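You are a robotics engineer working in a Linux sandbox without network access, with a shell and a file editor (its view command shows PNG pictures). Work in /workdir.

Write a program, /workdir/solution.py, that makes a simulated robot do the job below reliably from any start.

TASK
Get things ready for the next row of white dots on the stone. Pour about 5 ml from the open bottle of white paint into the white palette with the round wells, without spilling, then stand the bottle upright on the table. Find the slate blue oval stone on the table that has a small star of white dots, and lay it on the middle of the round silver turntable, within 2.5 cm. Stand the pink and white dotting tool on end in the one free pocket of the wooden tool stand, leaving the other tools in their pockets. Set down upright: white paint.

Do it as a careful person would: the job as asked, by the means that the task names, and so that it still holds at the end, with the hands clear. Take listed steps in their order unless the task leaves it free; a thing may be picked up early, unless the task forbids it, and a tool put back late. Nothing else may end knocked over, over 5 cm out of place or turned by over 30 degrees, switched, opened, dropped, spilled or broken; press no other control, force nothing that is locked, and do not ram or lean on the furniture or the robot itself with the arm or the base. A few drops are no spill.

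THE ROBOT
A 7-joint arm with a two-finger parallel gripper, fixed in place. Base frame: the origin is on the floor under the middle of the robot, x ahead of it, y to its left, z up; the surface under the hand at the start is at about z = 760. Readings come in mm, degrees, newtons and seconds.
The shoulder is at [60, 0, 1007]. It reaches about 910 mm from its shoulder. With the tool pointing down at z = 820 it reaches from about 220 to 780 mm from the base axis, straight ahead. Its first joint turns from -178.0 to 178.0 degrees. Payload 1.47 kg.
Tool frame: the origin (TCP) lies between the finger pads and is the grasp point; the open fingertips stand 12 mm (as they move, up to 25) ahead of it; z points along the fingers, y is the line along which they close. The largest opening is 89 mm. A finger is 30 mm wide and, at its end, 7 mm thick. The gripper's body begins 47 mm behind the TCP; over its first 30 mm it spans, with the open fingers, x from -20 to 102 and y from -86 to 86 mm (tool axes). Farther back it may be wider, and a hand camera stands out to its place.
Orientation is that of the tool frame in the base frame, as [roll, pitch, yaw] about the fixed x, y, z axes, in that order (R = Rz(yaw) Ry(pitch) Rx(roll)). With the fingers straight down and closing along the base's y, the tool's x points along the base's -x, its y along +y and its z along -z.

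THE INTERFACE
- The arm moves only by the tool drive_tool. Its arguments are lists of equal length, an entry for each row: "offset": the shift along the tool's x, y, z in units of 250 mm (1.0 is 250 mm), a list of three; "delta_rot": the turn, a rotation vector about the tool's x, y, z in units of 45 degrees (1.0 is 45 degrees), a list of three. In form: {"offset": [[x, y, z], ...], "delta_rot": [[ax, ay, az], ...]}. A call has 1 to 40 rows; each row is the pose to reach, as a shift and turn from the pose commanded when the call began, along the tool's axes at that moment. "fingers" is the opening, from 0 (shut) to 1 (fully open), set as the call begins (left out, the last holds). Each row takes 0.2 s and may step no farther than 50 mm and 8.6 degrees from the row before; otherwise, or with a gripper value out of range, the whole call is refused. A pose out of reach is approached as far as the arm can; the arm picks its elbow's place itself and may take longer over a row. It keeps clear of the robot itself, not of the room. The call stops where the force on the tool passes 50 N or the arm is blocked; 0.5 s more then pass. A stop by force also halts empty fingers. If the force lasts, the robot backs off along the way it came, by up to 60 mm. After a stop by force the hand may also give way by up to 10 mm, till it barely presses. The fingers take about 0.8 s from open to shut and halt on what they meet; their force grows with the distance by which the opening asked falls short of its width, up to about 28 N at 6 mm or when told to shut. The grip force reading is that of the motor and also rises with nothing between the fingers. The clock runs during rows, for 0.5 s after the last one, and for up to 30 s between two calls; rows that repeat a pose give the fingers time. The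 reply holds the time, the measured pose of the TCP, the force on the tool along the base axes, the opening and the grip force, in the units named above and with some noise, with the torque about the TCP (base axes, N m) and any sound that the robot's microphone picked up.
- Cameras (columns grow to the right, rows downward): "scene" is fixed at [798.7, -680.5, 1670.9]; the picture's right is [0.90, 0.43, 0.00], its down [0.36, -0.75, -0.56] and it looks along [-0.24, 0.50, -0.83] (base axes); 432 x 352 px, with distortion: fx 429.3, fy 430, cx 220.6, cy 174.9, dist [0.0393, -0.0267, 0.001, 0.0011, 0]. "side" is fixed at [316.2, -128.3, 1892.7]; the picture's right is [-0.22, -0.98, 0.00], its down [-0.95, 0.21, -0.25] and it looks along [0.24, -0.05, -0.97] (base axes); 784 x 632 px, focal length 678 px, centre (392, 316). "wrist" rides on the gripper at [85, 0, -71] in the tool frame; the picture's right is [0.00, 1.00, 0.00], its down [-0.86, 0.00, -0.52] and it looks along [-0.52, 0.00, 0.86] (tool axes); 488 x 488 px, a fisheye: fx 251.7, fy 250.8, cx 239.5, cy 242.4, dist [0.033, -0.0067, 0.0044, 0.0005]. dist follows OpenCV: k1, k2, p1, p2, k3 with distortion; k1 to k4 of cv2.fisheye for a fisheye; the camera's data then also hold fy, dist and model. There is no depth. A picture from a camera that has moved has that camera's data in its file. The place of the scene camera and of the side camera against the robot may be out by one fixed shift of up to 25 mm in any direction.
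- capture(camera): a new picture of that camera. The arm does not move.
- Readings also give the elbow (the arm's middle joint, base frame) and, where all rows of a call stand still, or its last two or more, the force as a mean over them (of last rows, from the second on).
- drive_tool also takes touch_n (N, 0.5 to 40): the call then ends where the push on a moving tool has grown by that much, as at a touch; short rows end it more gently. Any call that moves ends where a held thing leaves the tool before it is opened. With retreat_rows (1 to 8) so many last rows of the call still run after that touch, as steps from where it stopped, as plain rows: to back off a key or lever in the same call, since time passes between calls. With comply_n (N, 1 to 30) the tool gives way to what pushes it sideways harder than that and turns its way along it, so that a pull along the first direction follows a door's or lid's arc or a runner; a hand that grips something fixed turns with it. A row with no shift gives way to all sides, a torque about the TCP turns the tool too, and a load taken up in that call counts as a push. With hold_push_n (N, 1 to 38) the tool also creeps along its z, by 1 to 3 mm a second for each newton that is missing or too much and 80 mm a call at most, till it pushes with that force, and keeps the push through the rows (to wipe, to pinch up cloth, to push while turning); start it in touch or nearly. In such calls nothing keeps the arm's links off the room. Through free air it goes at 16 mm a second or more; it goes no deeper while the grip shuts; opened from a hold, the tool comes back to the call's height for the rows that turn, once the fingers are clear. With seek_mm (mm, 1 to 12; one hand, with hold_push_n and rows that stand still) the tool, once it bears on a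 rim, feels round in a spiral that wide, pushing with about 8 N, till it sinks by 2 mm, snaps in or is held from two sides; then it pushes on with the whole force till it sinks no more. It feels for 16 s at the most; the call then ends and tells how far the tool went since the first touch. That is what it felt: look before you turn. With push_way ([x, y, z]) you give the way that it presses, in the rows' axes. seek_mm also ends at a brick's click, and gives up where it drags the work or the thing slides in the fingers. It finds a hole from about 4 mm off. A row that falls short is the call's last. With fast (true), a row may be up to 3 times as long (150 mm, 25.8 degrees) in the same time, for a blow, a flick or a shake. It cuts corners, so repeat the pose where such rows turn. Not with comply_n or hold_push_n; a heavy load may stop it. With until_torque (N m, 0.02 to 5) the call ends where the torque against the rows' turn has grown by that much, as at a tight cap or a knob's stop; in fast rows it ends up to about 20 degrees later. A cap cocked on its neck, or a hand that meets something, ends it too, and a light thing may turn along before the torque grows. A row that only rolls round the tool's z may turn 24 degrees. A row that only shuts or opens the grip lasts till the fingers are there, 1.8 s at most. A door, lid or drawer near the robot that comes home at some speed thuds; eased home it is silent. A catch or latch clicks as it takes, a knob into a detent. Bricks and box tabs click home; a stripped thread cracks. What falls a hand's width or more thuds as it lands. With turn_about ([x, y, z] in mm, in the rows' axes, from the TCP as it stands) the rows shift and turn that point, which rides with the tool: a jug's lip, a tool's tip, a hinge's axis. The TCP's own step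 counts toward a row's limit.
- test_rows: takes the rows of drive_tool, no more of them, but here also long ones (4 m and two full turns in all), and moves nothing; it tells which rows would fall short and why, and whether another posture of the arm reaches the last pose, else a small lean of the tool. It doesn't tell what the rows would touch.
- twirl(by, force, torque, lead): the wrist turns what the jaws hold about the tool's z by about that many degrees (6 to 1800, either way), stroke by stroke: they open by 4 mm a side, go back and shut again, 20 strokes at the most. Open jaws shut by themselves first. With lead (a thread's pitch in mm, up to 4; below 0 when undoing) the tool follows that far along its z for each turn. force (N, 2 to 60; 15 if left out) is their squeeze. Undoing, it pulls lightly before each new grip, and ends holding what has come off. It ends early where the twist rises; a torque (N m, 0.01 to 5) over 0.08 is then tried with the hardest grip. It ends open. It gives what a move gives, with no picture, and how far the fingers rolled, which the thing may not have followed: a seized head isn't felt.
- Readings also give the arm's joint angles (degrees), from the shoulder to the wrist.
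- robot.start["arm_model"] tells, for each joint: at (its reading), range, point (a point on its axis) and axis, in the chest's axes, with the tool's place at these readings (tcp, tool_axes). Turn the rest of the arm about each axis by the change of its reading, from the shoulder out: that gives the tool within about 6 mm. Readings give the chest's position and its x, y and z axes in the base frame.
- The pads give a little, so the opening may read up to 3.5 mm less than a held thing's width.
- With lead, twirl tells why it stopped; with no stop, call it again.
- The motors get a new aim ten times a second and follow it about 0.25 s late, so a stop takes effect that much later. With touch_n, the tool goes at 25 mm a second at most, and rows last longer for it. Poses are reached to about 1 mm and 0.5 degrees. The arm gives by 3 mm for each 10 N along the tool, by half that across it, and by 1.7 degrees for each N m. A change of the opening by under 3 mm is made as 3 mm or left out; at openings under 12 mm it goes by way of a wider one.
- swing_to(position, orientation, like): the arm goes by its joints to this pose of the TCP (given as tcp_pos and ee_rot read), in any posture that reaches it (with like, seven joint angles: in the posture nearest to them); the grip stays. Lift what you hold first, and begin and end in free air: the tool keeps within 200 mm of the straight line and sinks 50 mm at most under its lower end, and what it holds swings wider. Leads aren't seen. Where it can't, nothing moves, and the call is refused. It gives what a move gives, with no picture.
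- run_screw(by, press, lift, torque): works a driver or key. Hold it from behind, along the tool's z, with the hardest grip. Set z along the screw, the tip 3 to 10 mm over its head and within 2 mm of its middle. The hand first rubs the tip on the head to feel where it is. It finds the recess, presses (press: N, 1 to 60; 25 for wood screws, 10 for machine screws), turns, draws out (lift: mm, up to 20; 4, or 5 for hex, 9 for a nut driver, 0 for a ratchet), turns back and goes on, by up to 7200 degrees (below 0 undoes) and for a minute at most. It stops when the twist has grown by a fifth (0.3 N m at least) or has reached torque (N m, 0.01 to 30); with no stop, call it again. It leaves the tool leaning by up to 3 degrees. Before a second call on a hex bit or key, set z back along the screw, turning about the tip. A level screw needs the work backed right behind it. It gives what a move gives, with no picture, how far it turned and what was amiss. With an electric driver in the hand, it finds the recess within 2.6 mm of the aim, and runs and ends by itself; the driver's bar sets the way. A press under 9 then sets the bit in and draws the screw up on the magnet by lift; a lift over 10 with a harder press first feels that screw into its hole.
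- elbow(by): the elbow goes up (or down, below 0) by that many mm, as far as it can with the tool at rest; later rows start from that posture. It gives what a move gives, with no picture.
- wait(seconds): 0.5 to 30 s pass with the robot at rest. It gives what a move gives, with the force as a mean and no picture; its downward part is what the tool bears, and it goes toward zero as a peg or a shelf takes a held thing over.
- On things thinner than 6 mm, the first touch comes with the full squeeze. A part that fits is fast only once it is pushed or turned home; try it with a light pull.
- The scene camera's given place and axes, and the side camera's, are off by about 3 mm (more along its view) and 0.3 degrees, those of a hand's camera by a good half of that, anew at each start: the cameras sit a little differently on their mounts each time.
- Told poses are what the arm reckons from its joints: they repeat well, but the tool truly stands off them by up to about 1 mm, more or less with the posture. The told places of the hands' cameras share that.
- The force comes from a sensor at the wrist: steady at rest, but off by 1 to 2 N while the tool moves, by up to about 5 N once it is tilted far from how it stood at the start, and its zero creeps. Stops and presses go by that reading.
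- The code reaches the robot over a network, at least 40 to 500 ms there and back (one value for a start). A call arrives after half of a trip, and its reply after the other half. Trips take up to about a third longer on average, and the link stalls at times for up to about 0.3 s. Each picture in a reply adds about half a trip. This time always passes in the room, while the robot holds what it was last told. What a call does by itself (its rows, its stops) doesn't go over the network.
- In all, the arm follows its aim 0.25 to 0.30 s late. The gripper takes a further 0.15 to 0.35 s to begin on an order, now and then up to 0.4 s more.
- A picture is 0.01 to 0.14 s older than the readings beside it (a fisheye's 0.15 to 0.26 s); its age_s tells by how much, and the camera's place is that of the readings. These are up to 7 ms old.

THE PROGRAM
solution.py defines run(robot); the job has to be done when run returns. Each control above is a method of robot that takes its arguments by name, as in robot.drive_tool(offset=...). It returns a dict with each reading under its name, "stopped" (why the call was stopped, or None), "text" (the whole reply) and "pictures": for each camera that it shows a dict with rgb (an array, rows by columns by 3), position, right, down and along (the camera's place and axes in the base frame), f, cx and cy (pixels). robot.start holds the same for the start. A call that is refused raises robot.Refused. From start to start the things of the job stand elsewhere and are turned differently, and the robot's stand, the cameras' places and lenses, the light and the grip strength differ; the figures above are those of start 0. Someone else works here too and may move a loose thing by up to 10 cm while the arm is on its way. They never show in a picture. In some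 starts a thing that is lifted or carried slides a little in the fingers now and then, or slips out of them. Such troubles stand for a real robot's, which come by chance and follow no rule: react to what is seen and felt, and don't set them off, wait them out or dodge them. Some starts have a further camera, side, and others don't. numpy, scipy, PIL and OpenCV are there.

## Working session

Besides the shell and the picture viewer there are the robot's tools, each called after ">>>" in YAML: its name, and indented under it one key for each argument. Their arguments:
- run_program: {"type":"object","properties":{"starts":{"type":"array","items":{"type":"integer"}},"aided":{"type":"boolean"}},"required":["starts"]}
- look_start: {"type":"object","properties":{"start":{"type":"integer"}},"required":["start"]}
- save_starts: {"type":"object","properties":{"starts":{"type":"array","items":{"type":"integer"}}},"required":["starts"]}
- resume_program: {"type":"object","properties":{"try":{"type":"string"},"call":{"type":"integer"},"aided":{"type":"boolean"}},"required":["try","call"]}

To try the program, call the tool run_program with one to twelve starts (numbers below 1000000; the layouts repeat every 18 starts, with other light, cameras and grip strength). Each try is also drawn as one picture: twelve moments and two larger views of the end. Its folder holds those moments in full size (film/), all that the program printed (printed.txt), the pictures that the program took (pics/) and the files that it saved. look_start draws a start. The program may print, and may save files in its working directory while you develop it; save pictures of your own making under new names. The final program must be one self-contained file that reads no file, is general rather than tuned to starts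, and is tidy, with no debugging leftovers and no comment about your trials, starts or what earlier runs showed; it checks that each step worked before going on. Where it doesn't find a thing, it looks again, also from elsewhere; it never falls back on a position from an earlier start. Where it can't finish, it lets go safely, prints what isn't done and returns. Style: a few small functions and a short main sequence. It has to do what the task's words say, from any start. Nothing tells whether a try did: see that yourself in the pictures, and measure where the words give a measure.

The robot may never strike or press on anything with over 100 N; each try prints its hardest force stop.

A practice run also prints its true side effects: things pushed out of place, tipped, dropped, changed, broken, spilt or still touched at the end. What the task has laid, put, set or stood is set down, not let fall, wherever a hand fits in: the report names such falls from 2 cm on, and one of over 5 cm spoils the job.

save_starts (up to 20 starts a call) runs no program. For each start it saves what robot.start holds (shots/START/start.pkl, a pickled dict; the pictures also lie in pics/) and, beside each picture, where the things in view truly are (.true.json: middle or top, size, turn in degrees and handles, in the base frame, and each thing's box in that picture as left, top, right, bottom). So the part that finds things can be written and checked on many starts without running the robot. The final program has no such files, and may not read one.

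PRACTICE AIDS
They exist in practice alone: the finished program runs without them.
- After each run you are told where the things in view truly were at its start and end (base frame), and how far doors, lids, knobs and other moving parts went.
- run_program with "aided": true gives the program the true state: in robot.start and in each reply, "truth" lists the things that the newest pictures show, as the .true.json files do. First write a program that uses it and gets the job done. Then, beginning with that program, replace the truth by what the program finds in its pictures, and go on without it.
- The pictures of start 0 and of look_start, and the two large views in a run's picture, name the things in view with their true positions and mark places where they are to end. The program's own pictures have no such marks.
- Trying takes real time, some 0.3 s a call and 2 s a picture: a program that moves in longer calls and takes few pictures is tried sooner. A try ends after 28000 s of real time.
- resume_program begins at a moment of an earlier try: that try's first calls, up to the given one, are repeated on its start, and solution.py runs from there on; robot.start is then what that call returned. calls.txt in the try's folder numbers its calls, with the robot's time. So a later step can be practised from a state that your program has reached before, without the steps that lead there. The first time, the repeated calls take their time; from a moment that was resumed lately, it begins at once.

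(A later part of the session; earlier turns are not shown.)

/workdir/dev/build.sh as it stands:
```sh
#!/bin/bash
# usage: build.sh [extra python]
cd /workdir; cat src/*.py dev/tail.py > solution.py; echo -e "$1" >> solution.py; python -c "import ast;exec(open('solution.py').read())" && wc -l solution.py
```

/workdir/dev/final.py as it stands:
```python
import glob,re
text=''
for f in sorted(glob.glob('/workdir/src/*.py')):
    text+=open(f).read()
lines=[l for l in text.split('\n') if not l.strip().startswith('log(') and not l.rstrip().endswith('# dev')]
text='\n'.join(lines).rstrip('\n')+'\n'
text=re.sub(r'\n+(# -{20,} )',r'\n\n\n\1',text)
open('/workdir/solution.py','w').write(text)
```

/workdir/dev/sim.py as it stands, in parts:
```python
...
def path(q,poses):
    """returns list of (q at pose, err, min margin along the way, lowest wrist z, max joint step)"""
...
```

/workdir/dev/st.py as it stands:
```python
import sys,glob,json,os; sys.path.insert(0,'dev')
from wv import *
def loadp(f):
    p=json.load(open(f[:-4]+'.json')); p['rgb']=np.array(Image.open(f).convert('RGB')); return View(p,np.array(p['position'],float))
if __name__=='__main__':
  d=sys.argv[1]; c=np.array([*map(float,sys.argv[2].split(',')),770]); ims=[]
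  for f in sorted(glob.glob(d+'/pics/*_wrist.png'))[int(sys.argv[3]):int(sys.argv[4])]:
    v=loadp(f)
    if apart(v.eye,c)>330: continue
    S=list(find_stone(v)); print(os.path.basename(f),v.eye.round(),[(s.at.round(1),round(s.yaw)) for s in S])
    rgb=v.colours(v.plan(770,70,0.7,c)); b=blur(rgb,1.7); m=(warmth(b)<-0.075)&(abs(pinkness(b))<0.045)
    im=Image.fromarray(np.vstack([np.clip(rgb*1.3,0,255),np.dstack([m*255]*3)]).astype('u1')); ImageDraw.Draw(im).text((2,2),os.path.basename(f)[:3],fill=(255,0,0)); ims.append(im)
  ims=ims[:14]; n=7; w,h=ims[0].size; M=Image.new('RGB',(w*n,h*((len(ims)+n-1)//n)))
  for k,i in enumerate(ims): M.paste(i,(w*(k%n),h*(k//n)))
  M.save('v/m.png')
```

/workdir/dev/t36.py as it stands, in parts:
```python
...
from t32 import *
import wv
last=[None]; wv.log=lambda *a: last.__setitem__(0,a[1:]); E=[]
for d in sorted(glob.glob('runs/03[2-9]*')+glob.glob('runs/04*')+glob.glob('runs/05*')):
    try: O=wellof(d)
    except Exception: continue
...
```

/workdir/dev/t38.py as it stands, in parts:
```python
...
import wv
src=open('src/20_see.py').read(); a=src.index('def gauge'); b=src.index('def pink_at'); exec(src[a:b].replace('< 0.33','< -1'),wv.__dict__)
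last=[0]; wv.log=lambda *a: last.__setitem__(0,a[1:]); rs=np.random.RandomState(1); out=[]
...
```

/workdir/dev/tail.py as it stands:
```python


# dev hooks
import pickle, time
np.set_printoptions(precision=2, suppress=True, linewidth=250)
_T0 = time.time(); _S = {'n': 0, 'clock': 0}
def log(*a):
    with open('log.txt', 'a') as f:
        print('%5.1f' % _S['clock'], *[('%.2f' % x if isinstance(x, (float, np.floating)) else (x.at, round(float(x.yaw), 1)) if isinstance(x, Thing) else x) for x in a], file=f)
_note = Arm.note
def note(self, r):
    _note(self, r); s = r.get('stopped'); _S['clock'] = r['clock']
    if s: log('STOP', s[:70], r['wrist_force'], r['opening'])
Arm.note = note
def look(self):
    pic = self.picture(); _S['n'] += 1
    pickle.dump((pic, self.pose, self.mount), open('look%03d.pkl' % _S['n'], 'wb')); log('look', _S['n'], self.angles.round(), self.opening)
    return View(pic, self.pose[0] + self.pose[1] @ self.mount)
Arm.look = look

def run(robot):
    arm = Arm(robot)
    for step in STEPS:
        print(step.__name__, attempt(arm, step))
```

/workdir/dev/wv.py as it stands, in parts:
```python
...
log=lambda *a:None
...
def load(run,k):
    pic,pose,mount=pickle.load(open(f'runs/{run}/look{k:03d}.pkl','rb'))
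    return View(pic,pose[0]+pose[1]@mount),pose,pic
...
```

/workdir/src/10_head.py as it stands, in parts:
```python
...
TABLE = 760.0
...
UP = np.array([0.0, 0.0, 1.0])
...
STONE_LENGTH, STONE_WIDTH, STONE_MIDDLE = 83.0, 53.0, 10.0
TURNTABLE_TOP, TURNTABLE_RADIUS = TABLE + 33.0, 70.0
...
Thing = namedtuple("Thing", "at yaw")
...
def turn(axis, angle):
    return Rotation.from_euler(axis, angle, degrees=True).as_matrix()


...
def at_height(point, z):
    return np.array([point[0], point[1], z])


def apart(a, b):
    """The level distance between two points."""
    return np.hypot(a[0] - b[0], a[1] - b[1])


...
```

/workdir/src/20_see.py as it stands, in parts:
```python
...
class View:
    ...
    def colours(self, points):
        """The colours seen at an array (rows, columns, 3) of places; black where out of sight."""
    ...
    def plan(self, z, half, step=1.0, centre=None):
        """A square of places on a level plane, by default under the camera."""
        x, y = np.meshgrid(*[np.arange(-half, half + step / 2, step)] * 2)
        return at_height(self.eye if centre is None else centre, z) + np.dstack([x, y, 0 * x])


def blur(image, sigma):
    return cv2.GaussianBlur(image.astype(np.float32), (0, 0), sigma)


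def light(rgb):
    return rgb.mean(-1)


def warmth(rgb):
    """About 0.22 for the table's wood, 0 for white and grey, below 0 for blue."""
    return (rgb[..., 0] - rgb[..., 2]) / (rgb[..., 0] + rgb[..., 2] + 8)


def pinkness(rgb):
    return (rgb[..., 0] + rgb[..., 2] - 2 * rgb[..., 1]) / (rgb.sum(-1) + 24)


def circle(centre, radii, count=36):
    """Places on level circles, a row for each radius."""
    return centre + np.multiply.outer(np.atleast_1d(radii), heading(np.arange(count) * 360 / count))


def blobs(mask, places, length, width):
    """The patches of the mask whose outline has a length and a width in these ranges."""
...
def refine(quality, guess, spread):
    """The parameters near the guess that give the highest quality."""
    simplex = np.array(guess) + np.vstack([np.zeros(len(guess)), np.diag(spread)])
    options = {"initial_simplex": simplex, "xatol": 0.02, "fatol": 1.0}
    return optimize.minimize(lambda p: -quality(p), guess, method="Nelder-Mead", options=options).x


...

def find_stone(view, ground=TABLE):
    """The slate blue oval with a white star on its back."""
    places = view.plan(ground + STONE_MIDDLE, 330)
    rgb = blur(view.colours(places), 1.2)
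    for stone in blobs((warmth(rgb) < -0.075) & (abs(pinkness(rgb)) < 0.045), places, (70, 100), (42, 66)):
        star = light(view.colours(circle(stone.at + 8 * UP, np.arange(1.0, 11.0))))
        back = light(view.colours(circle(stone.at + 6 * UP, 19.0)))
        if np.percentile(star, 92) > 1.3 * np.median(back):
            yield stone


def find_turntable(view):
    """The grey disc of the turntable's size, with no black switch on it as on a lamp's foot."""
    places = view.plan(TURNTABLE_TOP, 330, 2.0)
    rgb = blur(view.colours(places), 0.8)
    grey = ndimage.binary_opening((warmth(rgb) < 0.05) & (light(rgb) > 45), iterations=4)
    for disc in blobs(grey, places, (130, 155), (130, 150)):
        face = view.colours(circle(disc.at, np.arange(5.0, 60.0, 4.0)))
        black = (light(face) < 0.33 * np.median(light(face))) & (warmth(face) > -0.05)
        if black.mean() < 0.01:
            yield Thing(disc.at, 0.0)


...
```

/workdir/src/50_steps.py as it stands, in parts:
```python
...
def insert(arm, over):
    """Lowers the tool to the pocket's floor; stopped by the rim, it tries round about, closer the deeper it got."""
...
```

View /workdir/v/m.png

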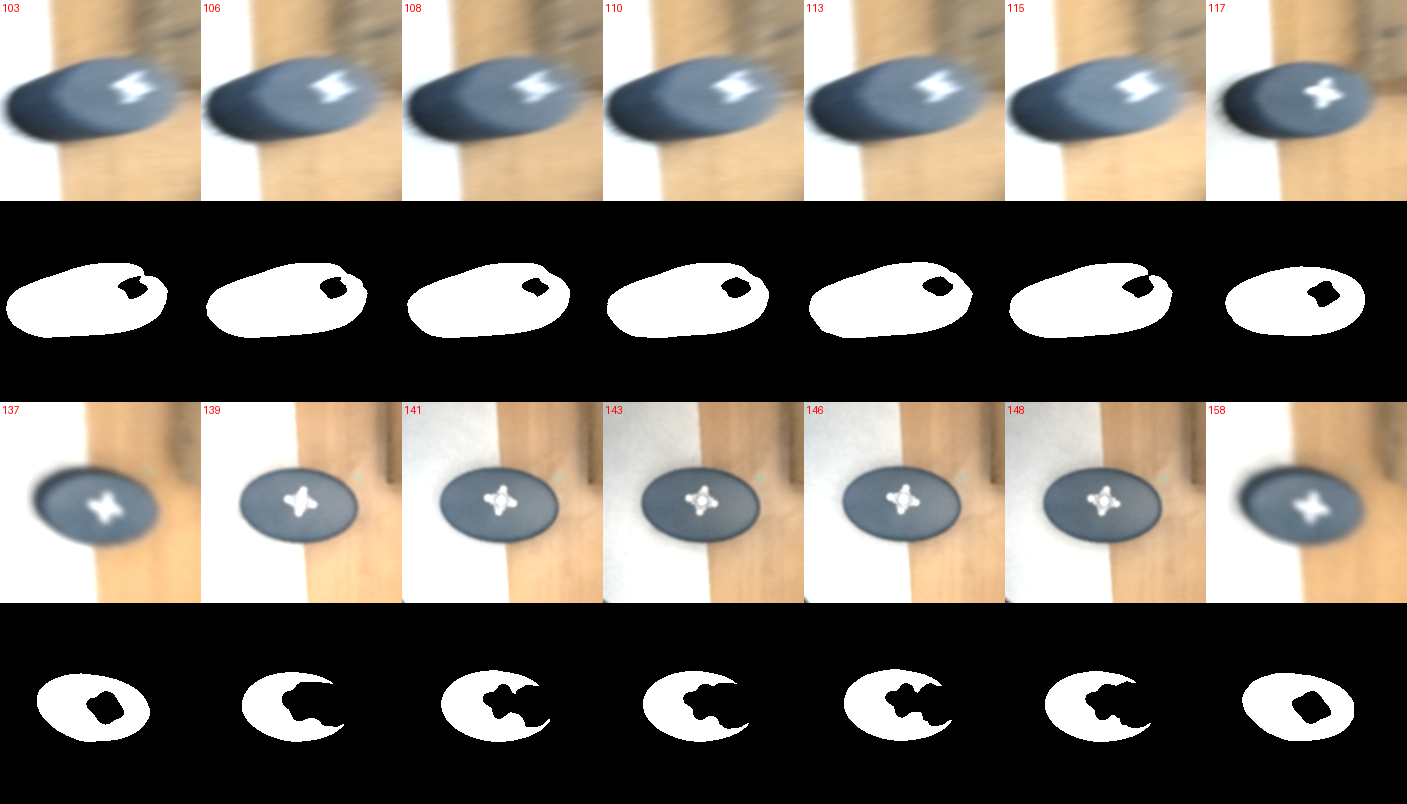

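View /workdir/runs/061_start1110/film.png

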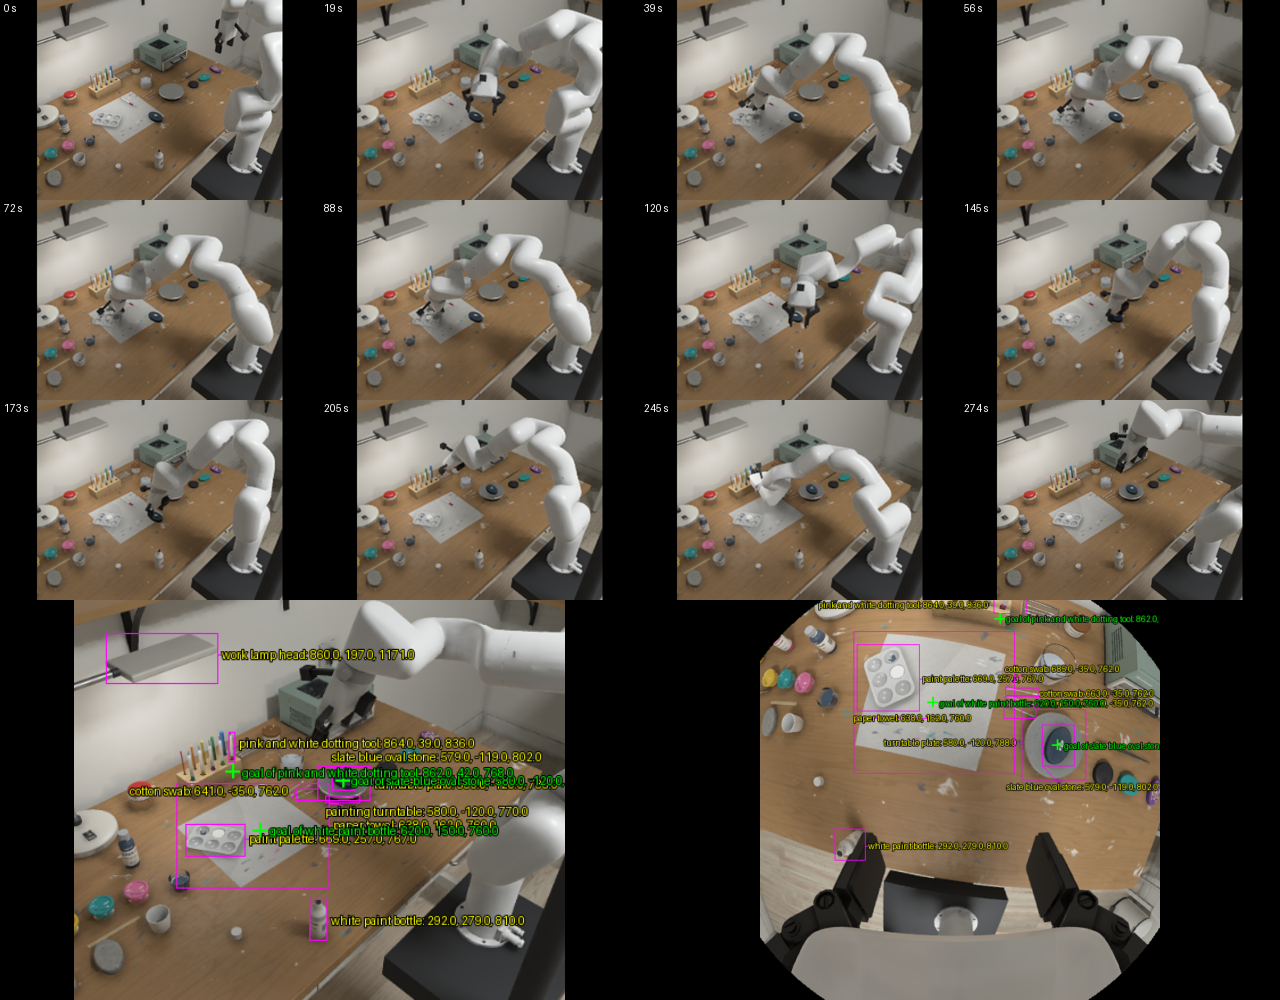

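```bash
cd /workdir; cat > dev/stdata.py <<'E'
import sys,glob,json,os; sys.path.insert(0,'dev')
from st import *
LAY=[]
for s in range(18):
    T={}
    for f in glob.glob(f'shots/{s}/pics/*.true.json'):
        for t in json.load(open(f))['things']: T[t['name']]=t
    g=lambda n:np.array(T[n].get('centre',T[n].get('top')),float)
    LAY.append((g('slate blue oval stone'),g('turntable top')))
out=[]
for d in sorted(sum([glob.glob(f'runs/{r}_*') for r in ('041','045','046','049','052','058','061')],[])):
    n=int(d.split('start')[1]); stone,tt=LAY[n%18]
    fs=sorted(glob.glob(d+'/pics/*_wrist.json')); E=[np.array(json.load(open(f))['position']) for f in fs]
    # after the pour: first look from over the turntable
    low=[k for k,e in enumerate(E) if e[2]<TABLE+110]
    if not low: continue
    ks=[k for k in range(low[0],len(E)) if apart(E[k],tt)<12 and abs(E[k][2]-1020)<8]
    if not ks: continue
    for k in range(ks[0]-1,min(ks[0]+5,len(E))):
        kind='on' if k>ks[0] and apart(E[k],tt)<12 else 'tt' if k<=ks[0] else 'near' if apart(E[k],stone)<70 else 'far'
        out.append((fs[k][:-5]+'.png',kind,stone,tt))
        if kind=='on': break
pickle.dump(out,open('/tmp/st.pkl','wb')); print(len(out),{k:sum(o[1]==k for o in out) for k in ('tt','far','near','on')})
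E
time python dev/stdata.py
cat > dev/sttest.py <<'E'
import os; os.environ['OMP_NUM_THREADS']='1'; os.environ['OPENBLAS_NUM_THREADS']='1'
import sys,glob,json; sys.path.insert(0,'dev')
from st import *
cv2.setNumThreads(1)
def new(view, ground=TABLE):
    places = view.plan(ground + STONE_MIDDLE, 330)
    rgb = blur(view.colours(places), 1.2)
    ovals = circle(0, [0.45, 0.55]) * (STONE_LENGTH, STONE_WIDTH, 0)
    def outline(pose):
        inner, outer = view.colours(at_height(pose, ground + STONE_MIDDLE) + ovals @ turn("z", pose[2]).T)
        return np.mean(np.tanh(3 * np.log((light(outer) + 10) / (light(inner) + 10)) + 8 * (warmth(outer) - warmth(inner))))
    for patch in blobs((warmth(rgb) < -0.075) & (abs(pinkness(rgb)) < 0.045), places, (48, 100), (30, 66)):
        pose = max((refine(outline, np.append(patch.at[:2], patch.yaw + skew), [8, 8, 20]) for skew in (0, 60, 120)), key=outline)
        stone = Thing(at_height(pose, patch.at[2]), pose[2])
        star = light(view.colours(circle(stone.at + 8 * UP, np.arange(1.0, 11.0))))
        back = light(view.colours(circle(stone.at + 6 * UP, 19.0)))
        yield stone, outline(pose), np.percentile(star, 92) / np.median(back)
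def one(o):
    f,kind,stone,tt=o; v=loadp(f); g=TURNTABLE_TOP if kind=='on' else TABLE
    return o,list(find_stone(v,g)),list(new(v,g))
if __name__=='__main__':
    from multiprocessing import Pool
    R=Pool(2).map(one,pickle.load(open('/tmp/st.pkl','rb'))); pickle.dump([(o,[tuple(x) for x in a],[(tuple(x[0]),)+x[1:] for x in b]) for o,a,b in R],open('/tmp/str.pkl','wb'))
E
time timeout 500 python dev/sttest.py
```

```text
504 {'tt': 168, 'far': 119, 'near': 146, 'on': 71}
real	0m5.111s
user	0m2.292s
sys	0m0.877s
/workdir/dev/sttest.py:17: RuntimeWarning: invalid value encountered in scalar divide
  yield stone, outline(pose), np.percentile(star, 92) / np.median(back)

real	2m21.070s
user	4m1.820s
sys	0m27.899s
```

```bash
cd /workdir; cat > dev/stsum.py <<'E'
import pickle,numpy as np
R=pickle.load(open('/tmp/str.pkl','rb'))
ap=lambda a,b:np.hypot(*(a-b)[:2]); wr=lambda a:(a+90)%180-90
for kind in ('near','on','far'):
    eo=[];en=[];q=[];st=[];yo=[];yn=[]
    for (f,k,stone,tt),old,new in R:
        if k!=kind: continue
        t=tt if k=='on' else stone
        o=[x for x in old if ap(x[0],t)<40]; n=[x for x in new if ap(x[0][0],t)<40]
        if kind!='far' and (not o or not n or ap(o[0][0],t)>4 or ap(n[0][0][0],t)>4): print(kind,f[5:],[(round(ap(x[0],t),1),round(wr(x[1]-3))) for x in o],[(round(ap(x[0][0],t),1),round(wr(x[0][1]-3)),round(x[1],2),round(float(x[2]),2)) for x in n])
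        if o: eo.append(ap(o[0][0],t)); yo.append(abs(wr(o[0][1]-3)))
        if n: en.append(ap(n[0][0][0],t)); q.append(n[0][1]); st.append(n[0][2]); yn.append(abs(wr(n[0][0][1]-3)))
    P=lambda x:np.percentile(x,[0,5,50,90,97,100]).round(2)
    print(kind,len(eo),len(en),'\n old',P(eo),P(yo),'\n new',P(en),P(yn),'\n q',P(q),'star',P(st))
print('false')
for (f,k,stone,tt),old,new in R:
    t=tt if k=='on' else stone
    for x in new:
        if ap(x[0][0],t)>40 and x[2]>1.2: print(k,f[5:],(x[0][0]-tt).round()[:2],round(x[1],2),round(float(x[2]),2),[ap(o[0],x[0][0])<30 for o in old])
E
python dev/stsum.py
```

```text
near 041_start1033/pics/134_wrist.png [(np.float64(6.1), 9)] [(np.float64(1.8), -2, np.float32(1.0), 2.36)]
near 041_start1034/pics/120_wrist.png [(np.float64(4.1), 0)] [(np.float64(4.7), 2, np.float32(1.0), 3.14)]
near 045_start1047/pics/114_wrist.png [(np.float64(5.3), -1)] [(np.float64(4.2), -2, np.float32(1.0), 2.83)]
near 045_start1050/pics/133_wrist.png [(np.float64(3.1), 0)] [(np.float64(4.2), -3, np.float32(1.0), 3.11)]
near 046_start1054/pics/134_wrist.png [(np.float64(4.0), 0)] [(np.float64(2.6), 1, np.float32(1.0), 2.96)]
near 046_start1055/pics/115_wrist.png [(np.float64(8.6), 12)] [(np.float64(0.6), 0, np.float32(1.0), 2.45)]
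near 046_start1055/pics/117_wrist.png [(np.float64(11.8), 19)] [(np.float64(0.6), 0, np.float32(1.0), 2.67)]
near 046_start1056/pics/095_wrist.png [(np.float64(4.0), 1)] [(np.float64(3.6), -2, np.float32(1.0), 2.72)]
near 046_start1057/pics/095_wrist.png [(np.float64(4.1), 1)] [(np.float64(4.3), -2, np.float32(1.0), 2.72)]
near 046_start1057/pics/098_wrist.png [(np.float64(3.5), 1)] [(np.float64(4.2), -1, np.float32(1.0), 2.97)]
near 046_start1059/pics/150_wrist.png [(np.float64(1.8), 0)] [(np.float64(4.1), -1, np.float32(1.0), 3.06)]
near 049_start1063/pics/134_wrist.png [(np.float64(4.5), 0)] [(np.float64(6.0), 1, np.float32(1.0), 3.1)]
near 049_start1063/pics/136_wrist.png [(np.float64(4.4), 0)] [(np.float64(3.1), 3, np.float32(1.0), 2.89)]
near 049_start1069/pics/097_wrist.png [(np.float64(5.3), 6)] [(np.float64(1.6), -2, np.float32(1.0), 2.51)]
near 052_start1075/pics/127_wrist.png [(np.float64(4.6), 1)] [(np.float64(4.7), 0, np.float32(1.0), 3.07)]
near 052_start1083/pics/140_wrist.png [(np.float64(4.9), 0)] [(np.float64(4.4), 0, np.float32(1.0), 3.02)]
near 058_start1087/pics/122_wrist.png [(np.float64(10.3), 23)] [(np.float64(1.1), -1, np.float32(1.0), 2.49)]
near 058_start1087/pics/124_wrist.png [(np.float64(11.1), 22)] [(np.float64(1.4), -1, np.float32(1.0), 2.75)]
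near 058_start1091/pics/119_wrist.png [(np.float64(11.0), 19)] [(np.float64(3.3), -1, np.float32(1.0), 2.43)]
near 058_start1091/pics/121_wrist.png [(np.float64(13.3), 27)] [(np.float64(3.4), 0, np.float32(1.0), 2.64)]
near 058_start1092/pics/099_wrist.png [(np.float64(3.3), 1)] [(np.float64(4.2), 1, np.float32(1.0), 2.71)]
near 058_start1094/pics/129_wrist.png [(np.float64(4.2), 0)] [(np.float64(3.7), 0, np.float32(1.0), 2.66)]
near 058_start1094/pics/132_wrist.png [(np.float64(4.0), 0)] [(np.float64(3.9), -1, np.float32(1.0), 2.95)]
near 061_start1101/pics/106_wrist.png [(np.float64(4.0), 0)] [(np.float64(3.5), 0, np.float32(1.0), 2.72)]
near 061_start1109/pics/139_wrist.png [(np.float64(14.2), 29)] [(np.float64(2.4), 1, np.float32(1.0), 2.28)]
near 061_start1109/pics/141_wrist.png [(np.float64(12.3), 17)] [(np.float64(2.0), 0, np.float32(1.0), 2.46)]
near 061_start1109/pics/143_wrist.png [(np.float64(13.9), 27)] [(np.float64(1.9), 0, np.float32(1.0), 2.55)]
near 146 146 
 old [ 0.2   0.52  2.14  4.46 11.57 14.2 ] [1.000e-02 6.000e-02 3.500e-01 1.180e+00 2.114e+01 2.916e+01] 
 new [0.07 0.61 2.2  3.74 4.26 6.02] [0.01 0.08 0.8  3.01 4.03 5.35] 
 q [0.99 1.   1.   1.   1.   1.  ] star [2.28 2.5  2.94 3.15 3.22 3.31]
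on 041_start1036/pics/107_wrist.png [(np.float64(4.2), -4)] [(np.float64(2.2), -2, np.float32(1.0), 3.21)]
on 045_start1044/pics/126_wrist.png [(np.float64(2.6), -42)] [(np.float64(4.3), -44, np.float32(1.0), 2.83)]
on 045_start1047/pics/132_wrist.png [(np.float64(4.0), -11)] [(np.float64(3.2), -12, np.float32(1.0), 3.12)]
on 046_start1054/pics/149_wrist.png [(np.float64(4.5), -4)] [(np.float64(5.1), -6, np.float32(1.0), 3.13)]
on 046_start1055/pics/130_wrist.png [(np.float64(6.9), -22)] [(np.float64(5.4), -22, np.float32(1.0), 3.12)]
on 046_start1059/pics/165_wrist.png [(np.float64(1.6), -12)] [(np.float64(4.5), -11, np.float32(1.0), 3.17)]
on 049_start1063/pics/149_wrist.png [(np.float64(3.4), -19)] [(np.float64(6.0), -20, np.float32(1.0), 3.31)]
on 049_start1069/pics/112_wrist.png [(np.float64(2.9), -21)] [(np.float64(5.7), -21, np.float32(1.0), 3.2)]
on 052_start1075/pics/145_wrist.png [(np.float64(2.3), -12)] [(np.float64(4.6), -14, np.float32(1.0), 3.34)]
on 052_start1080/pics/125_wrist.png [(np.float64(1.4), -42)] [(np.float64(4.6), -42, np.float32(1.0), 2.86)]
on 052_start1084/pics/124_wrist.png [(np.float64(2.0), -33)] [(np.float64(4.1), -36, np.float32(1.0), 2.96)]
on 058_start1087/pics/137_wrist.png [(np.float64(8.9), -38)] [(np.float64(9.9), -43, np.float32(0.99), 3.28)]
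on 058_start1091/pics/134_wrist.png [(np.float64(9.9), -30)] [(np.float64(8.4), -30, np.float32(1.0), 3.01)]
on 058_start1092/pics/117_wrist.png [(np.float64(5.4), -19)] [(np.float64(4.0), -20, np.float32(1.0), 3.05)]
on 061_start1100/pics/145_wrist.png [(np.float64(4.9), -34)] [(np.float64(3.6), -33, np.float32(1.0), 2.82)]
on 71 71 
 old [0.61 0.82 2.11 4.03 6.8  9.9 ] [ 4.09  4.96 17.   35.03 41.54 42.6 ] 
 new [0.1  0.7  2.53 4.58 6.   9.91] [ 2.08  7.33 18.98 35.88 42.21 43.87] 
 q [0.99 1.   1.   1.   1.   1.  ] star [2.81 2.84 3.2  3.34 3.37 3.51]
far 110 115 
 old [0.36 0.83 2.55 4.7  5.8  6.4 ] [ 0.    0.1   1.07  5.62  6.32 12.66] 
 new [0.12 0.42 2.33 4.14 4.96 5.85] [0.09 0.29 1.37 4.79 5.75 6.25] 
 q [0.99 0.99 1.   1.   1.   1.  ] star [2.24 2.43 2.83 3.07 3.13 3.25]
false
far 041_start1027/pics/132_wrist.png [-38. 233.] 0.99 2.74 [np.True_]
near 041_start1031/pics/220_wrist.png [197. 621.] 0.78 1.9 [np.False_]
near 041_start1033/pics/136_wrist.png [152. 625.] 0.75 2.05 [np.False_]
near 041_start1033/pics/138_wrist.png [149. 628.] 0.59 1.97 [np.False_]
near 041_start1037/pics/122_wrist.png [160. 638.] 0.64 2.19 [np.False_]
near 045_start1040/pics/187_wrist.png [191. 630.] 0.66 2.06 [np.False_]
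near 045_start1044/pics/111_wrist.png [204. 604.] 0.46 1.94 [np.False_]
near 045_start1044/pics/113_wrist.png [197. 622.] 0.76 1.9 [np.False_]
near 045_start1049/pics/110_wrist.png [194. 617.] 0.77 2.01 [np.False_]
near 046_start1051/pics/103_wrist.png [153. 625.] 0.62 1.95 [np.False_]
far 046_start1052/pics/137_wrist.png [ -4. 104.] 1.0 2.94 [np.True_]
near 046_start1055/pics/115_wrist.png [159. 634.] 0.55 2.07 [np.False_]
near 046_start1058/pics/117_wrist.png [200. 640.] 0.63 1.92 [np.False_]
near 046_start1062/pics/148_wrist.png [206. 610.] 0.58 1.72 [np.False_]
near 046_start1062/pics/150_wrist.png [195. 623.] 0.67 2.05 [np.False_]
near 049_start1067/pics/127_wrist.png [198. 609.] 0.48 2.03 [np.False_]
near 049_start1067/pics/129_wrist.png [197. 626.] 0.78 1.92 [np.False_]
near 049_start1069/pics/099_wrist.png [152. 622.] 0.62 2.01 [np.False_]
near 049_start1073/pics/116_wrist.png [161. 637.] 0.57 2.03 [np.False_]
near 052_start1076/pics/125_wrist.png [192. 632.] 0.64 1.99 [np.False_]
far 052_start1078/pics/158_wrist.png [ -9. 134.] 0.99 2.64 [np.True_]
near 052_start1080/pics/111_wrist.png [197. 623.] 0.69 2.05 [np.False_]
near 052_start1085/pics/122_wrist.png [197. 619.] 0.78 1.96 [np.False_]
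near 058_start1087/pics/124_wrist.png [155. 628.] 0.76 2.05 [np.False_]
near 058_start1091/pics/119_wrist.png [161. 640.] 0.52 1.94 [np.False_]
near 058_start1094/pics/129_wrist.png [195. 635.] 0.59 1.84 [np.False_]
near 058_start1098/pics/133_wrist.png [215. 614.] 0.71 1.87 [np.False_]
near 058_start1098/pics/135_wrist.png [200. 631.] 0.62 2.01 [np.False_]
far 058_start1098/pics/149_wrist.png [ 37. 309.] 0.99 2.54 [np.True_]
near 061_start1103/pics/109_wrist.png [191. 611.] 0.49 2.06 [np.False_]
near 061_start1105/pics/133_wrist.png [152. 621.] 0.71 2.15 [np.False_]
near 061_start1109/pics/141_wrist.png [149. 643.] 0.6 1.69 [np.False_]
```

```bash
cd /workdir; python - <<'E'
p='src/20_see.py'; s=open(p).read()
a=s.index('def find_stone('); b=s.index('def find_turntable(')
s=s[:a]+'''def find_stone(view, ground=TABLE):
    """The slate blue oval with a white star on its back; its outline is fitted, as sheen may hide some of the blue."""
    places = view.plan(ground + STONE_MIDDLE, 330)
    rgb = blur(view.colours(places), 1.2)
    ovals = circle(0, [0.45, 0.485, 0.515, 0.55]) * (STONE_LENGTH, STONE_WIDTH, 0)

    def contrast(pose):
        bands = view.colours(at_height(pose, ground + STONE_MIDDLE) + ovals @ turn("z", pose[2]).T)
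        level = 3 * np.log(light(bands) + 10) + 8 * warmth(bands)
        return np.mean(np.tanh(level[2:] - level[:2]))
    for patch in blobs((warmth(rgb) < -0.075) & (abs(pinkness(rgb)) < 0.045), places, (48, 100), (30, 66)):
        guesses = [np.append(patch.at[:2], patch.yaw + skew) for skew in (0, 60, 120)]
        pose = max((refine(contrast, guess, [8, 8, 20]) for guess in guesses), key=contrast)
        middle = at_height(pose, ground + STONE_MIDDLE)
        star = light(view.colours(circle(middle + 8 * UP, np.arange(1.0, 11.0))))
        back = light(view.colours(circle(middle + 6 * UP, 19.0)))
        log('oval', middle, pose[2], contrast(pose), np.percentile(star, 92) / (np.median(back) + 0.01))
        if contrast(pose) > 0.8 and np.percentile(star, 92) > 1.5 * np.median(back):
            yield Thing(middle, pose[2])


'''+s[b:]
open(p,'w').write(s)
p='dev/sttest.py'; s=open(p).read()
a=s.index('def new('); b=s.index('def one(')
s=s[:a]+'''import wv
def new(view, ground=TABLE):
    L=[]; wv.log=lambda *a: L.append((Thing(a[1],a[2]),a[3],a[4])); list(find_stone(view,ground)); return L
'''+s[b:].replace("list(find_stone(v,g)),list(new(v,g))","[],list(new(v,g))")
open(p,'w').write(s)
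E
time timeout 500 python dev/sttest.py; sed -i 's/if kind!=.far. and (not o or not n or ap(o\[0\]\[0\],t)>4 or ap(n\[0\]\[0\]\[0\],t)>4)/if (kind!="far" and not n) or (n and (ap(n[0][0][0],t)>5.5 or n[0][1]<0.88))/; s/P=lambda x:np.percentile(x,/P=lambda x:np.percentile(x or [0],/; s/and x\[2\]>1.2/and x[2]>1.2 and x[1]>0.6/' dev/stsum.py; python dev/stsum.py
```

```text
near 0 146 
 old [0. 0. 0. 0. 0. 0.] [0. 0. 0. 0. 0. 0.] 
 new [0.2  0.47 1.93 3.47 4.12 4.41] [0.   0.05 0.35 0.99 1.13 2.44] 
 q [0.91 0.97 0.99 0.99 1.   1.  ] star [2.26 2.49 2.94 3.14 3.21 3.3 ]
on 046_start1055/pics/130_wrist.png [] [(np.float64(7.5), -22, np.float32(0.99), 3.15)]
on 058_start1087/pics/137_wrist.png [] [(np.float64(9.6), -38, np.float32(0.98), 3.27)]
on 058_start1091/pics/134_wrist.png [] [(np.float64(10.5), -29, np.float32(0.99), 3.06)]
on 0 71 
 old [0. 0. 0. 0. 0. 0.] [0. 0. 0. 0. 0. 0.] 
 new [ 0.53  0.83  2.17  4.07  7.26 10.53] [ 3.64  4.58 16.93 34.43 41.07 42.07] 
 q [0.97 0.98 0.99 0.99 1.   1.  ] star [2.81 2.88 3.21 3.33 3.38 3.45]
far 041_start1037/pics/119_wrist.png [] [(np.float64(3.3), 6, np.float32(0.86), 2.49)]
far 046_start1058/pics/114_wrist.png [] [(np.float64(1.9), 5, np.float32(0.87), 2.52)]
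far 049_start1065/pics/113_wrist.png [] [(np.float64(1.6), -1, np.float32(0.81), 3.23)]
far 049_start1066/pics/283_wrist.png [] [(np.float64(2.7), 1, np.float32(0.87), 2.74)]
far 049_start1069/pics/094_wrist.png [] [(np.float64(5.6), 5, np.float32(0.95), 2.54)]
far 0 115 
 old [0. 0. 0. 0. 0. 0.] [0. 0. 0. 0. 0. 0.] 
 new [0.07 0.56 1.94 3.86 5.13 5.6 ] [0.01 0.09 0.88 5.04 5.83 6.77] 
 q [0.81 0.91 0.98 0.99 0.99 0.99] star [2.23 2.42 2.8  3.05 3.11 3.23]
false
far 041_start1027/pics/132_wrist.png [-38. 233.] 0.97 2.74 []
near 041_start1031/pics/220_wrist.png [197. 623.] 0.66 1.89 []
near 041_start1033/pics/136_wrist.png [152. 628.] 0.61 2.02 []
near 045_start1044/pics/113_wrist.png [198. 625.] 0.63 1.89 []
near 045_start1049/pics/110_wrist.png [195. 619.] 0.61 1.98 []
far 046_start1052/pics/137_wrist.png [ -4. 104.] 0.99 2.89 []
near 049_start1067/pics/129_wrist.png [197. 627.] 0.69 1.92 []
far 052_start1078/pics/158_wrist.png [ -9. 134.] 0.98 2.63 []
near 052_start1085/pics/122_wrist.png [198. 621.] 0.62 1.97 []
near 058_start1087/pics/124_wrist.png [154. 629.] 0.67 2.09 []
far 058_start1098/pics/149_wrist.png [ 36. 309.] 0.97 2.52 []
real	1m32.661s
user	2m40.623s
sys	0m14.184s
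```

```bash
cd /workdir; sed -i "s/^cv2.setNumThreads(1)/cv2.setNumThreads(1); exec(open('src\/50_steps.py').read())/" dev/scan.py; time timeout 550 python dev/scan.py; cat > dev/scansum.py <<'E'
import pickle,numpy as np,collections
R=pickle.load(open('/tmp/scan.pkl','rb'))
for key in ('palette looks','probes'): print(key,collections.Counter(o.get(key) for d,o in R),[d[5:] for d,o in R if (o.get(key) or 0)>(2 if key[1]=='a' else 1)])
for key in ('tt','tt far','tool','tool near','pocket','pocket far'):
    e=[np.hypot(*o[key][2][0]) for d,o in R if key in o and o[key][2]]
    print(key,len(e),np.percentile(e,[50,90,97,100]).round(1),'missing',[d[5:] for d,o in R if key not in o])
    for d,o in R:
        if key in o and (o[key][1]!=1 or not o[key][2] or np.hypot(*o[key][2][0])>7): print('   ',d[5:],o[key])
    if 'tool' in key: print('   yaw',np.percentile([o[key][2][1]%360 for d,o in R if key in o and o[key][2]],[0,5,50,95,100]))
E
python dev/scansum.py
```

```text
palette looks Counter({2: 56, 3: 8, 6: 7, 7: 1}) ['045_start1041', '045_start1045', '045_start1049', '046_start1054', '046_start1059', '049_start1063', '049_start1067', '049_start1072', '052_start1077', '052_start1081', '052_start1085', '052_start1090', '058_start1095', '061_start1099', '061_start1103', '061_start1108']
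probes Counter({1: 56, 2: 9, 4: 4, 5: 2, 7: 1}) ['045_start1044', '045_start1049', '046_start1056', '046_start1058', '046_start1060', '046_start1062', '052_start1075', '052_start1078', '052_start1080', '052_start1084', '058_start1086', '058_start1093', '058_start1097', '061_start1102', '061_start1104', '061_start1110']
tt 72 [1.8 3.4 3.8 4.3] missing []
tt far 72 [2.6 4.6 5.3 6. ] missing []
tool 72 [3.4 5.3 6.  7. ] missing []
    058_start1094 ('157', 1, (array([-1.8,  6.8]), 184.7))
   yaw [184.2 184.2 184.7 185.  185.2]
tool near 72 [3.2 5.1 5.7 6.7] missing []
   yaw [183.9   184.    184.3   184.845 185.   ]
pocket 72 [1.9 3.4 3.8 4.5] missing []
pocket far 72 [2.1 3.4 4.  4.5] missing []
real	1m30.338s
user	2m30.784s
sys	0m19.903s
```

```bash
cd /workdir; dev/build.sh "STEPS=[lay_stone]"
```

```text
954 solution.py
```

>>> run_program:
  starts: [1109,1091,1087]
  aided: true

```text
start 1109: the program ran to its end; ended at 49 s after 27 calls; force stops 0; side effects: none; picture: runs/062_start1109/film.png
truly, at the start (base frame, mm): white paint bottle middle [428.0, 313.0, 810.0], turned -76.0 degrees; paint palette middle [576.0, 287.0, 767.0], turned -101.0 degrees; craft table top [620.0, 200.0, 760.0], turned -90.0 degrees; slate blue oval stone middle [780.0, 261.0, 769.0], turned -87.0 degrees; turntable top top [580.0, -70.0, 793.0], turned -90.0 degrees; pink and white dotting tool middle [703.0, 144.0, 766.0], turned 4.0 degrees; free tool stand pocket top [862.0, 92.0, 768.0], turned -90.0 degrees; paint bottle cap middle [410.0, 450.0, 767.0], turned -90.0 degrees
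truly, at the end (base frame, mm): white paint bottle middle [428.0, 313.0, 810.0], turned -76.0 degrees; paint palette middle [576.0, 287.0, 767.0], turned -101.0 degrees; craft table top [620.0, 200.0, 760.0], turned -90.0 degrees; slate blue oval stone middle [579.0, -71.0, 802.0], turned -98.0 degrees; turntable top top [580.0, -70.0, 793.0], turned -92.0 degrees; pink and white dotting tool middle [703.0, 147.0, 766.0], turned 4.0 degrees; free tool stand pocket top [862.0, 92.0, 768.0], turned -90.0 degrees; turntable plate middle [580.0, -70.0, 788.0], turned to -1.9 degrees (shut 0.0, open 360.0); cotton swab middle [641.0, 15.0, 762.0], turned -100.0 degrees; cotton swab middle [663.0, 15.0, 762.0], turned -93.0 degrees; paper towel middle [638.0, 212.0, 760.0], its own corners [[507.0, 361.0, 760.0], [490.0, 81.0, 760.0], [769.0, 63.0, 760.0], [787.0, 343.0, 760.0]], 100% lying open; cotton swab middle [685.0, 15.0, 762.0], turned -86.0 degrees; rinsing water cup middle [750.0, -35.0, 798.0], turned -90.0 degrees; work lamp head middle [860.0, 247.0, 1171.0], turned to -0.0 degrees (shut -40.0, open 40.0)
truly, parts that move: turntable plate turns from 0 (shut) to 360 (open) degrees: -0 at the start, -1.9 to -0 on the way, -1.9 at the end; work lamp head turns from -40 (shut) to 40 (open) degrees: -0 at the start, -0 to -0 on the way, -0 at the end
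lay_stone True

start 1091: the program ran to its end; ended at 61 s after 27 calls; force stops 0; side effects: none; picture: runs/062_start1091/film.png
truly, at the start (base frame, mm): white paint bottle middle [428.0, 313.0, 810.0], turned -76.0 degrees; paint palette middle [576.0, 287.0, 767.0], turned -101.0 degrees; craft table top [620.0, 200.0, 760.0], turned -90.0 degrees; slate blue oval stone middle [780.0, 261.0, 769.0], turned -87.0 degrees; turntable top top [580.0, -70.0, 793.0], turned -90.0 degrees; pink and white dotting tool middle [703.0, 144.0, 766.0], turned 4.0 degrees; free tool stand pocket top [862.0, 92.0, 768.0], turned -90.0 degrees; turntable plate middle [580.0, -70.0, 788.0], turned to -0.0 degrees (shut 0.0, open 360.0); painting turntable middle [580.0, -70.0, 770.0], turned -90.0 degrees; black round stone middle [550.0, -230.0, 770.0], turned -82.0 degrees; cotton swab middle [641.0, 15.0, 762.0], turned -100.0 degrees; teal oval stone middle [545.0, -330.0, 769.0], turned -10.0 degrees; cotton swab middle [663.0, 15.0, 762.0], turned -93.0 degrees; varnish brush middle [625.0, -300.0, 765.0], turned 91.0 degrees; cotton swab middle [685.0, 15.0, 762.0], turned -86.0 degrees
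truly, at the end (base frame, mm): white paint bottle middle [428.0, 313.0, 810.0], turned -76.0 degrees; paint palette middle [576.0, 286.0, 767.0], turned -101.0 degrees; craft table top [620.0, 200.0, 760.0], turned -90.0 degrees; slate blue oval stone middle [580.0, -71.0, 802.0], turned -97.0 degrees; turntable top top [580.0, -70.0, 793.0], turned -92.0 degrees; pink and white dotting tool middle [703.0, 147.0, 766.0], turned 4.0 degrees; free tool stand pocket top [862.0, 92.0, 768.0], turned -90.0 degrees; turntable plate middle [580.0, -70.0, 788.0], turned to -2.5 degrees (shut 0.0, open 360.0); painting turntable middle [580.0, -70.0, 770.0], turned -90.0 degrees; cotton swab middle [641.0, 15.0, 762.0], turned -100.0 degrees; cotton swab middle [663.0, 15.0, 762.0], turned -93.0 degrees; paper towel middle [638.0, 212.0, 760.0], its own corners [[507.0, 360.0, 760.0], [490.0, 81.0, 760.0], [769.0, 63.0, 760.0], [787.0, 343.0, 760.0]], 100% lying open; cotton swab middle [685.0, 15.0, 762.0], turned -86.0 degrees; rinsing water cup middle [750.0, -35.0, 798.0], turned -90.0 degrees; work lamp head middle [860.0, 247.0, 1171.0], turned to -0.0 degrees (shut -40.0, open 40.0)
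truly, parts that move: turntable plate turns from 0 (shut) to 360 (open) degrees: -0 at the start, -2.5 to -0 on the way, -2.5 at the end; work lamp head turns from -40 (shut) to 40 (open) degrees: -0 at the start, -0 to -0 on the way, -0 at the end
lay_stone True

start 1087: the program ran to its end; ended at 58 s after 27 calls; force stops 0; side effects: none; picture: runs/062_start1087/film.png
truly, at the start (base frame, mm): white paint bottle middle [434.0, 166.0, 810.0], turned 71.0 degrees; paint palette middle [618.0, 272.0, 767.0], turned 49.0 degrees; craft table top [620.0, 150.0, 760.0], turned -90.0 degrees; slate blue oval stone middle [766.0, 263.0, 770.0], turned -87.0 degrees; turntable top top [580.0, -120.0, 793.0], turned -90.0 degrees; pink and white dotting tool middle [703.0, 94.0, 766.0], turned 4.0 degrees; free tool stand pocket top [862.0, 42.0, 768.0], turned -90.0 degrees; turntable plate middle [580.0, -120.0, 788.0], turned to -0.0 degrees (shut 0.0, open 360.0); painting turntable middle [580.0, -120.0, 770.0], turned -90.0 degrees; black round stone middle [550.0, -280.0, 770.0], turned -82.0 degrees; cotton swab middle [641.0, -35.0, 762.0], turned -100.0 degrees; cotton swab middle [663.0, -35.0, 762.0], turned -93.0 degrees; cotton swab middle [685.0, -35.0, 762.0], turned -86.0 degrees; teal oval stone middle [545.0, -380.0, 769.0], turned -10.0 degrees; varnish brush middle [625.0, -350.0, 765.0], turned 91.0 degrees; right table drawer middle [419.0, -230.0, 659.0], slid to 0.0 (shut 0.0, open 320.0)
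truly, at the end (base frame, mm): white paint bottle middle [434.0, 166.0, 810.0], turned 71.0 degrees; paint palette middle [618.0, 272.0, 767.0], turned 49.0 degrees; craft table top [620.0, 150.0, 760.0], turned -90.0 degrees; slate blue oval stone middle [579.0, -121.0, 802.0], turned -103.0 degrees; turntable top top [580.0, -120.0, 793.0], turned -90.0 degrees; pink and white dotting tool middle [703.0, 96.0, 766.0], turned 4.0 degrees; free tool stand pocket top [862.0, 42.0, 768.0], turned -90.0 degrees; turntable plate middle [580.0, -120.0, 788.0], turned to -0.0 degrees (shut 0.0, open 360.0); paper towel middle [638.0, 162.0, 760.0], its own corners [[507.0, 310.0, 760.0], [489.0, 31.0, 760.0], [769.0, 13.0, 760.0], [787.0, 293.0, 760.0]], 100% lying open; cotton swab middle [641.0, -35.0, 762.0], turned -100.0 degrees; painting turntable middle [580.0, -120.0, 770.0], turned -90.0 degrees; cotton swab middle [663.0, -35.0, 762.0], turned -93.0 degrees; cotton swab middle [685.0, -35.0, 762.0], turned -86.0 degrees; work lamp head middle [860.0, 197.0, 1171.0], turned to -0.0 degrees (shut -40.0, open 40.0)
truly, parts that move: turntable plate turns from 0 (shut) to 360 (open) degrees: -0 at the start, -0 to -0 on the way, -0 at the end; right table drawer slides from 0 (shut) to 320 (open) mm: 0 at the start, 0 to 0 on the way, 0 at the end; work lamp head turns from -40 (shut) to 40 (open) degrees: -0 at the start, -0 to -0 on the way, -0 at the end; dial turns from 0 (shut) to 355 (open) degrees: 0 at the start, 0 to 0 on the way, 0 at the end
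lay_stone True
```

```bash
cd /workdir; python dev/final.py; python -c "import ast;ast.parse(open('solution.py').read())"; grep -nE "^\s*log\(|# dev|open\(|pickle|truth" solution.py; awk 'length>120' solution.py; wc -l solution.py; diff solution.py dev/final_061.py; cp solution.py dev/final_063.py
```

```text
916 solution.py
244c244
<     """The slate blue oval with a white star on its back; its outline is fitted, as sheen may hide some of the blue."""
---
>     """The slate blue oval with a white star on its back."""
247,260c247,251
<     ovals = circle(0, [0.45, 0.485, 0.515, 0.55]) * (STONE_LENGTH, STONE_WIDTH, 0)
< 
<     def contrast(pose):
<         bands = view.colours(at_height(pose, ground + STONE_MIDDLE) + ovals @ turn("z", pose[2]).T)
<         level = 3 * np.log(light(bands) + 10) + 8 * warmth(bands)
<         return np.mean(np.tanh(level[2:] - level[:2]))
<     for patch in blobs((warmth(rgb) < -0.075) & (abs(pinkness(rgb)) < 0.045), places, (48, 100), (30, 66)):
<         guesses = [np.append(patch.at[:2], patch.yaw + skew) for skew in (0, 60, 120)]
<         pose = max((refine(contrast, guess, [8, 8, 20]) for guess in guesses), key=contrast)
<         middle = at_height(pose, ground + STONE_MIDDLE)
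<         star = light(view.colours(circle(middle + 8 * UP, np.arange(1.0, 11.0))))
<         back = light(view.colours(circle(middle + 6 * UP, 19.0)))
<         if contrast(pose) > 0.8 and np.percentile(star, 92) > 1.5 * np.median(back):
<             yield Thing(middle, pose[2])
---
>     for stone in blobs((warmth(rgb) < -0.075) & (abs(pinkness(rgb)) < 0.045), places, (70, 100), (42, 66)):
>         star = light(view.colours(circle(stone.at + 8 * UP, np.arange(1.0, 11.0))))
>         back = light(view.colours(circle(stone.at + 6 * UP, 19.0)))
>         if np.percentile(star, 92) > 1.3 * np.median(back):
>             yield stone
```

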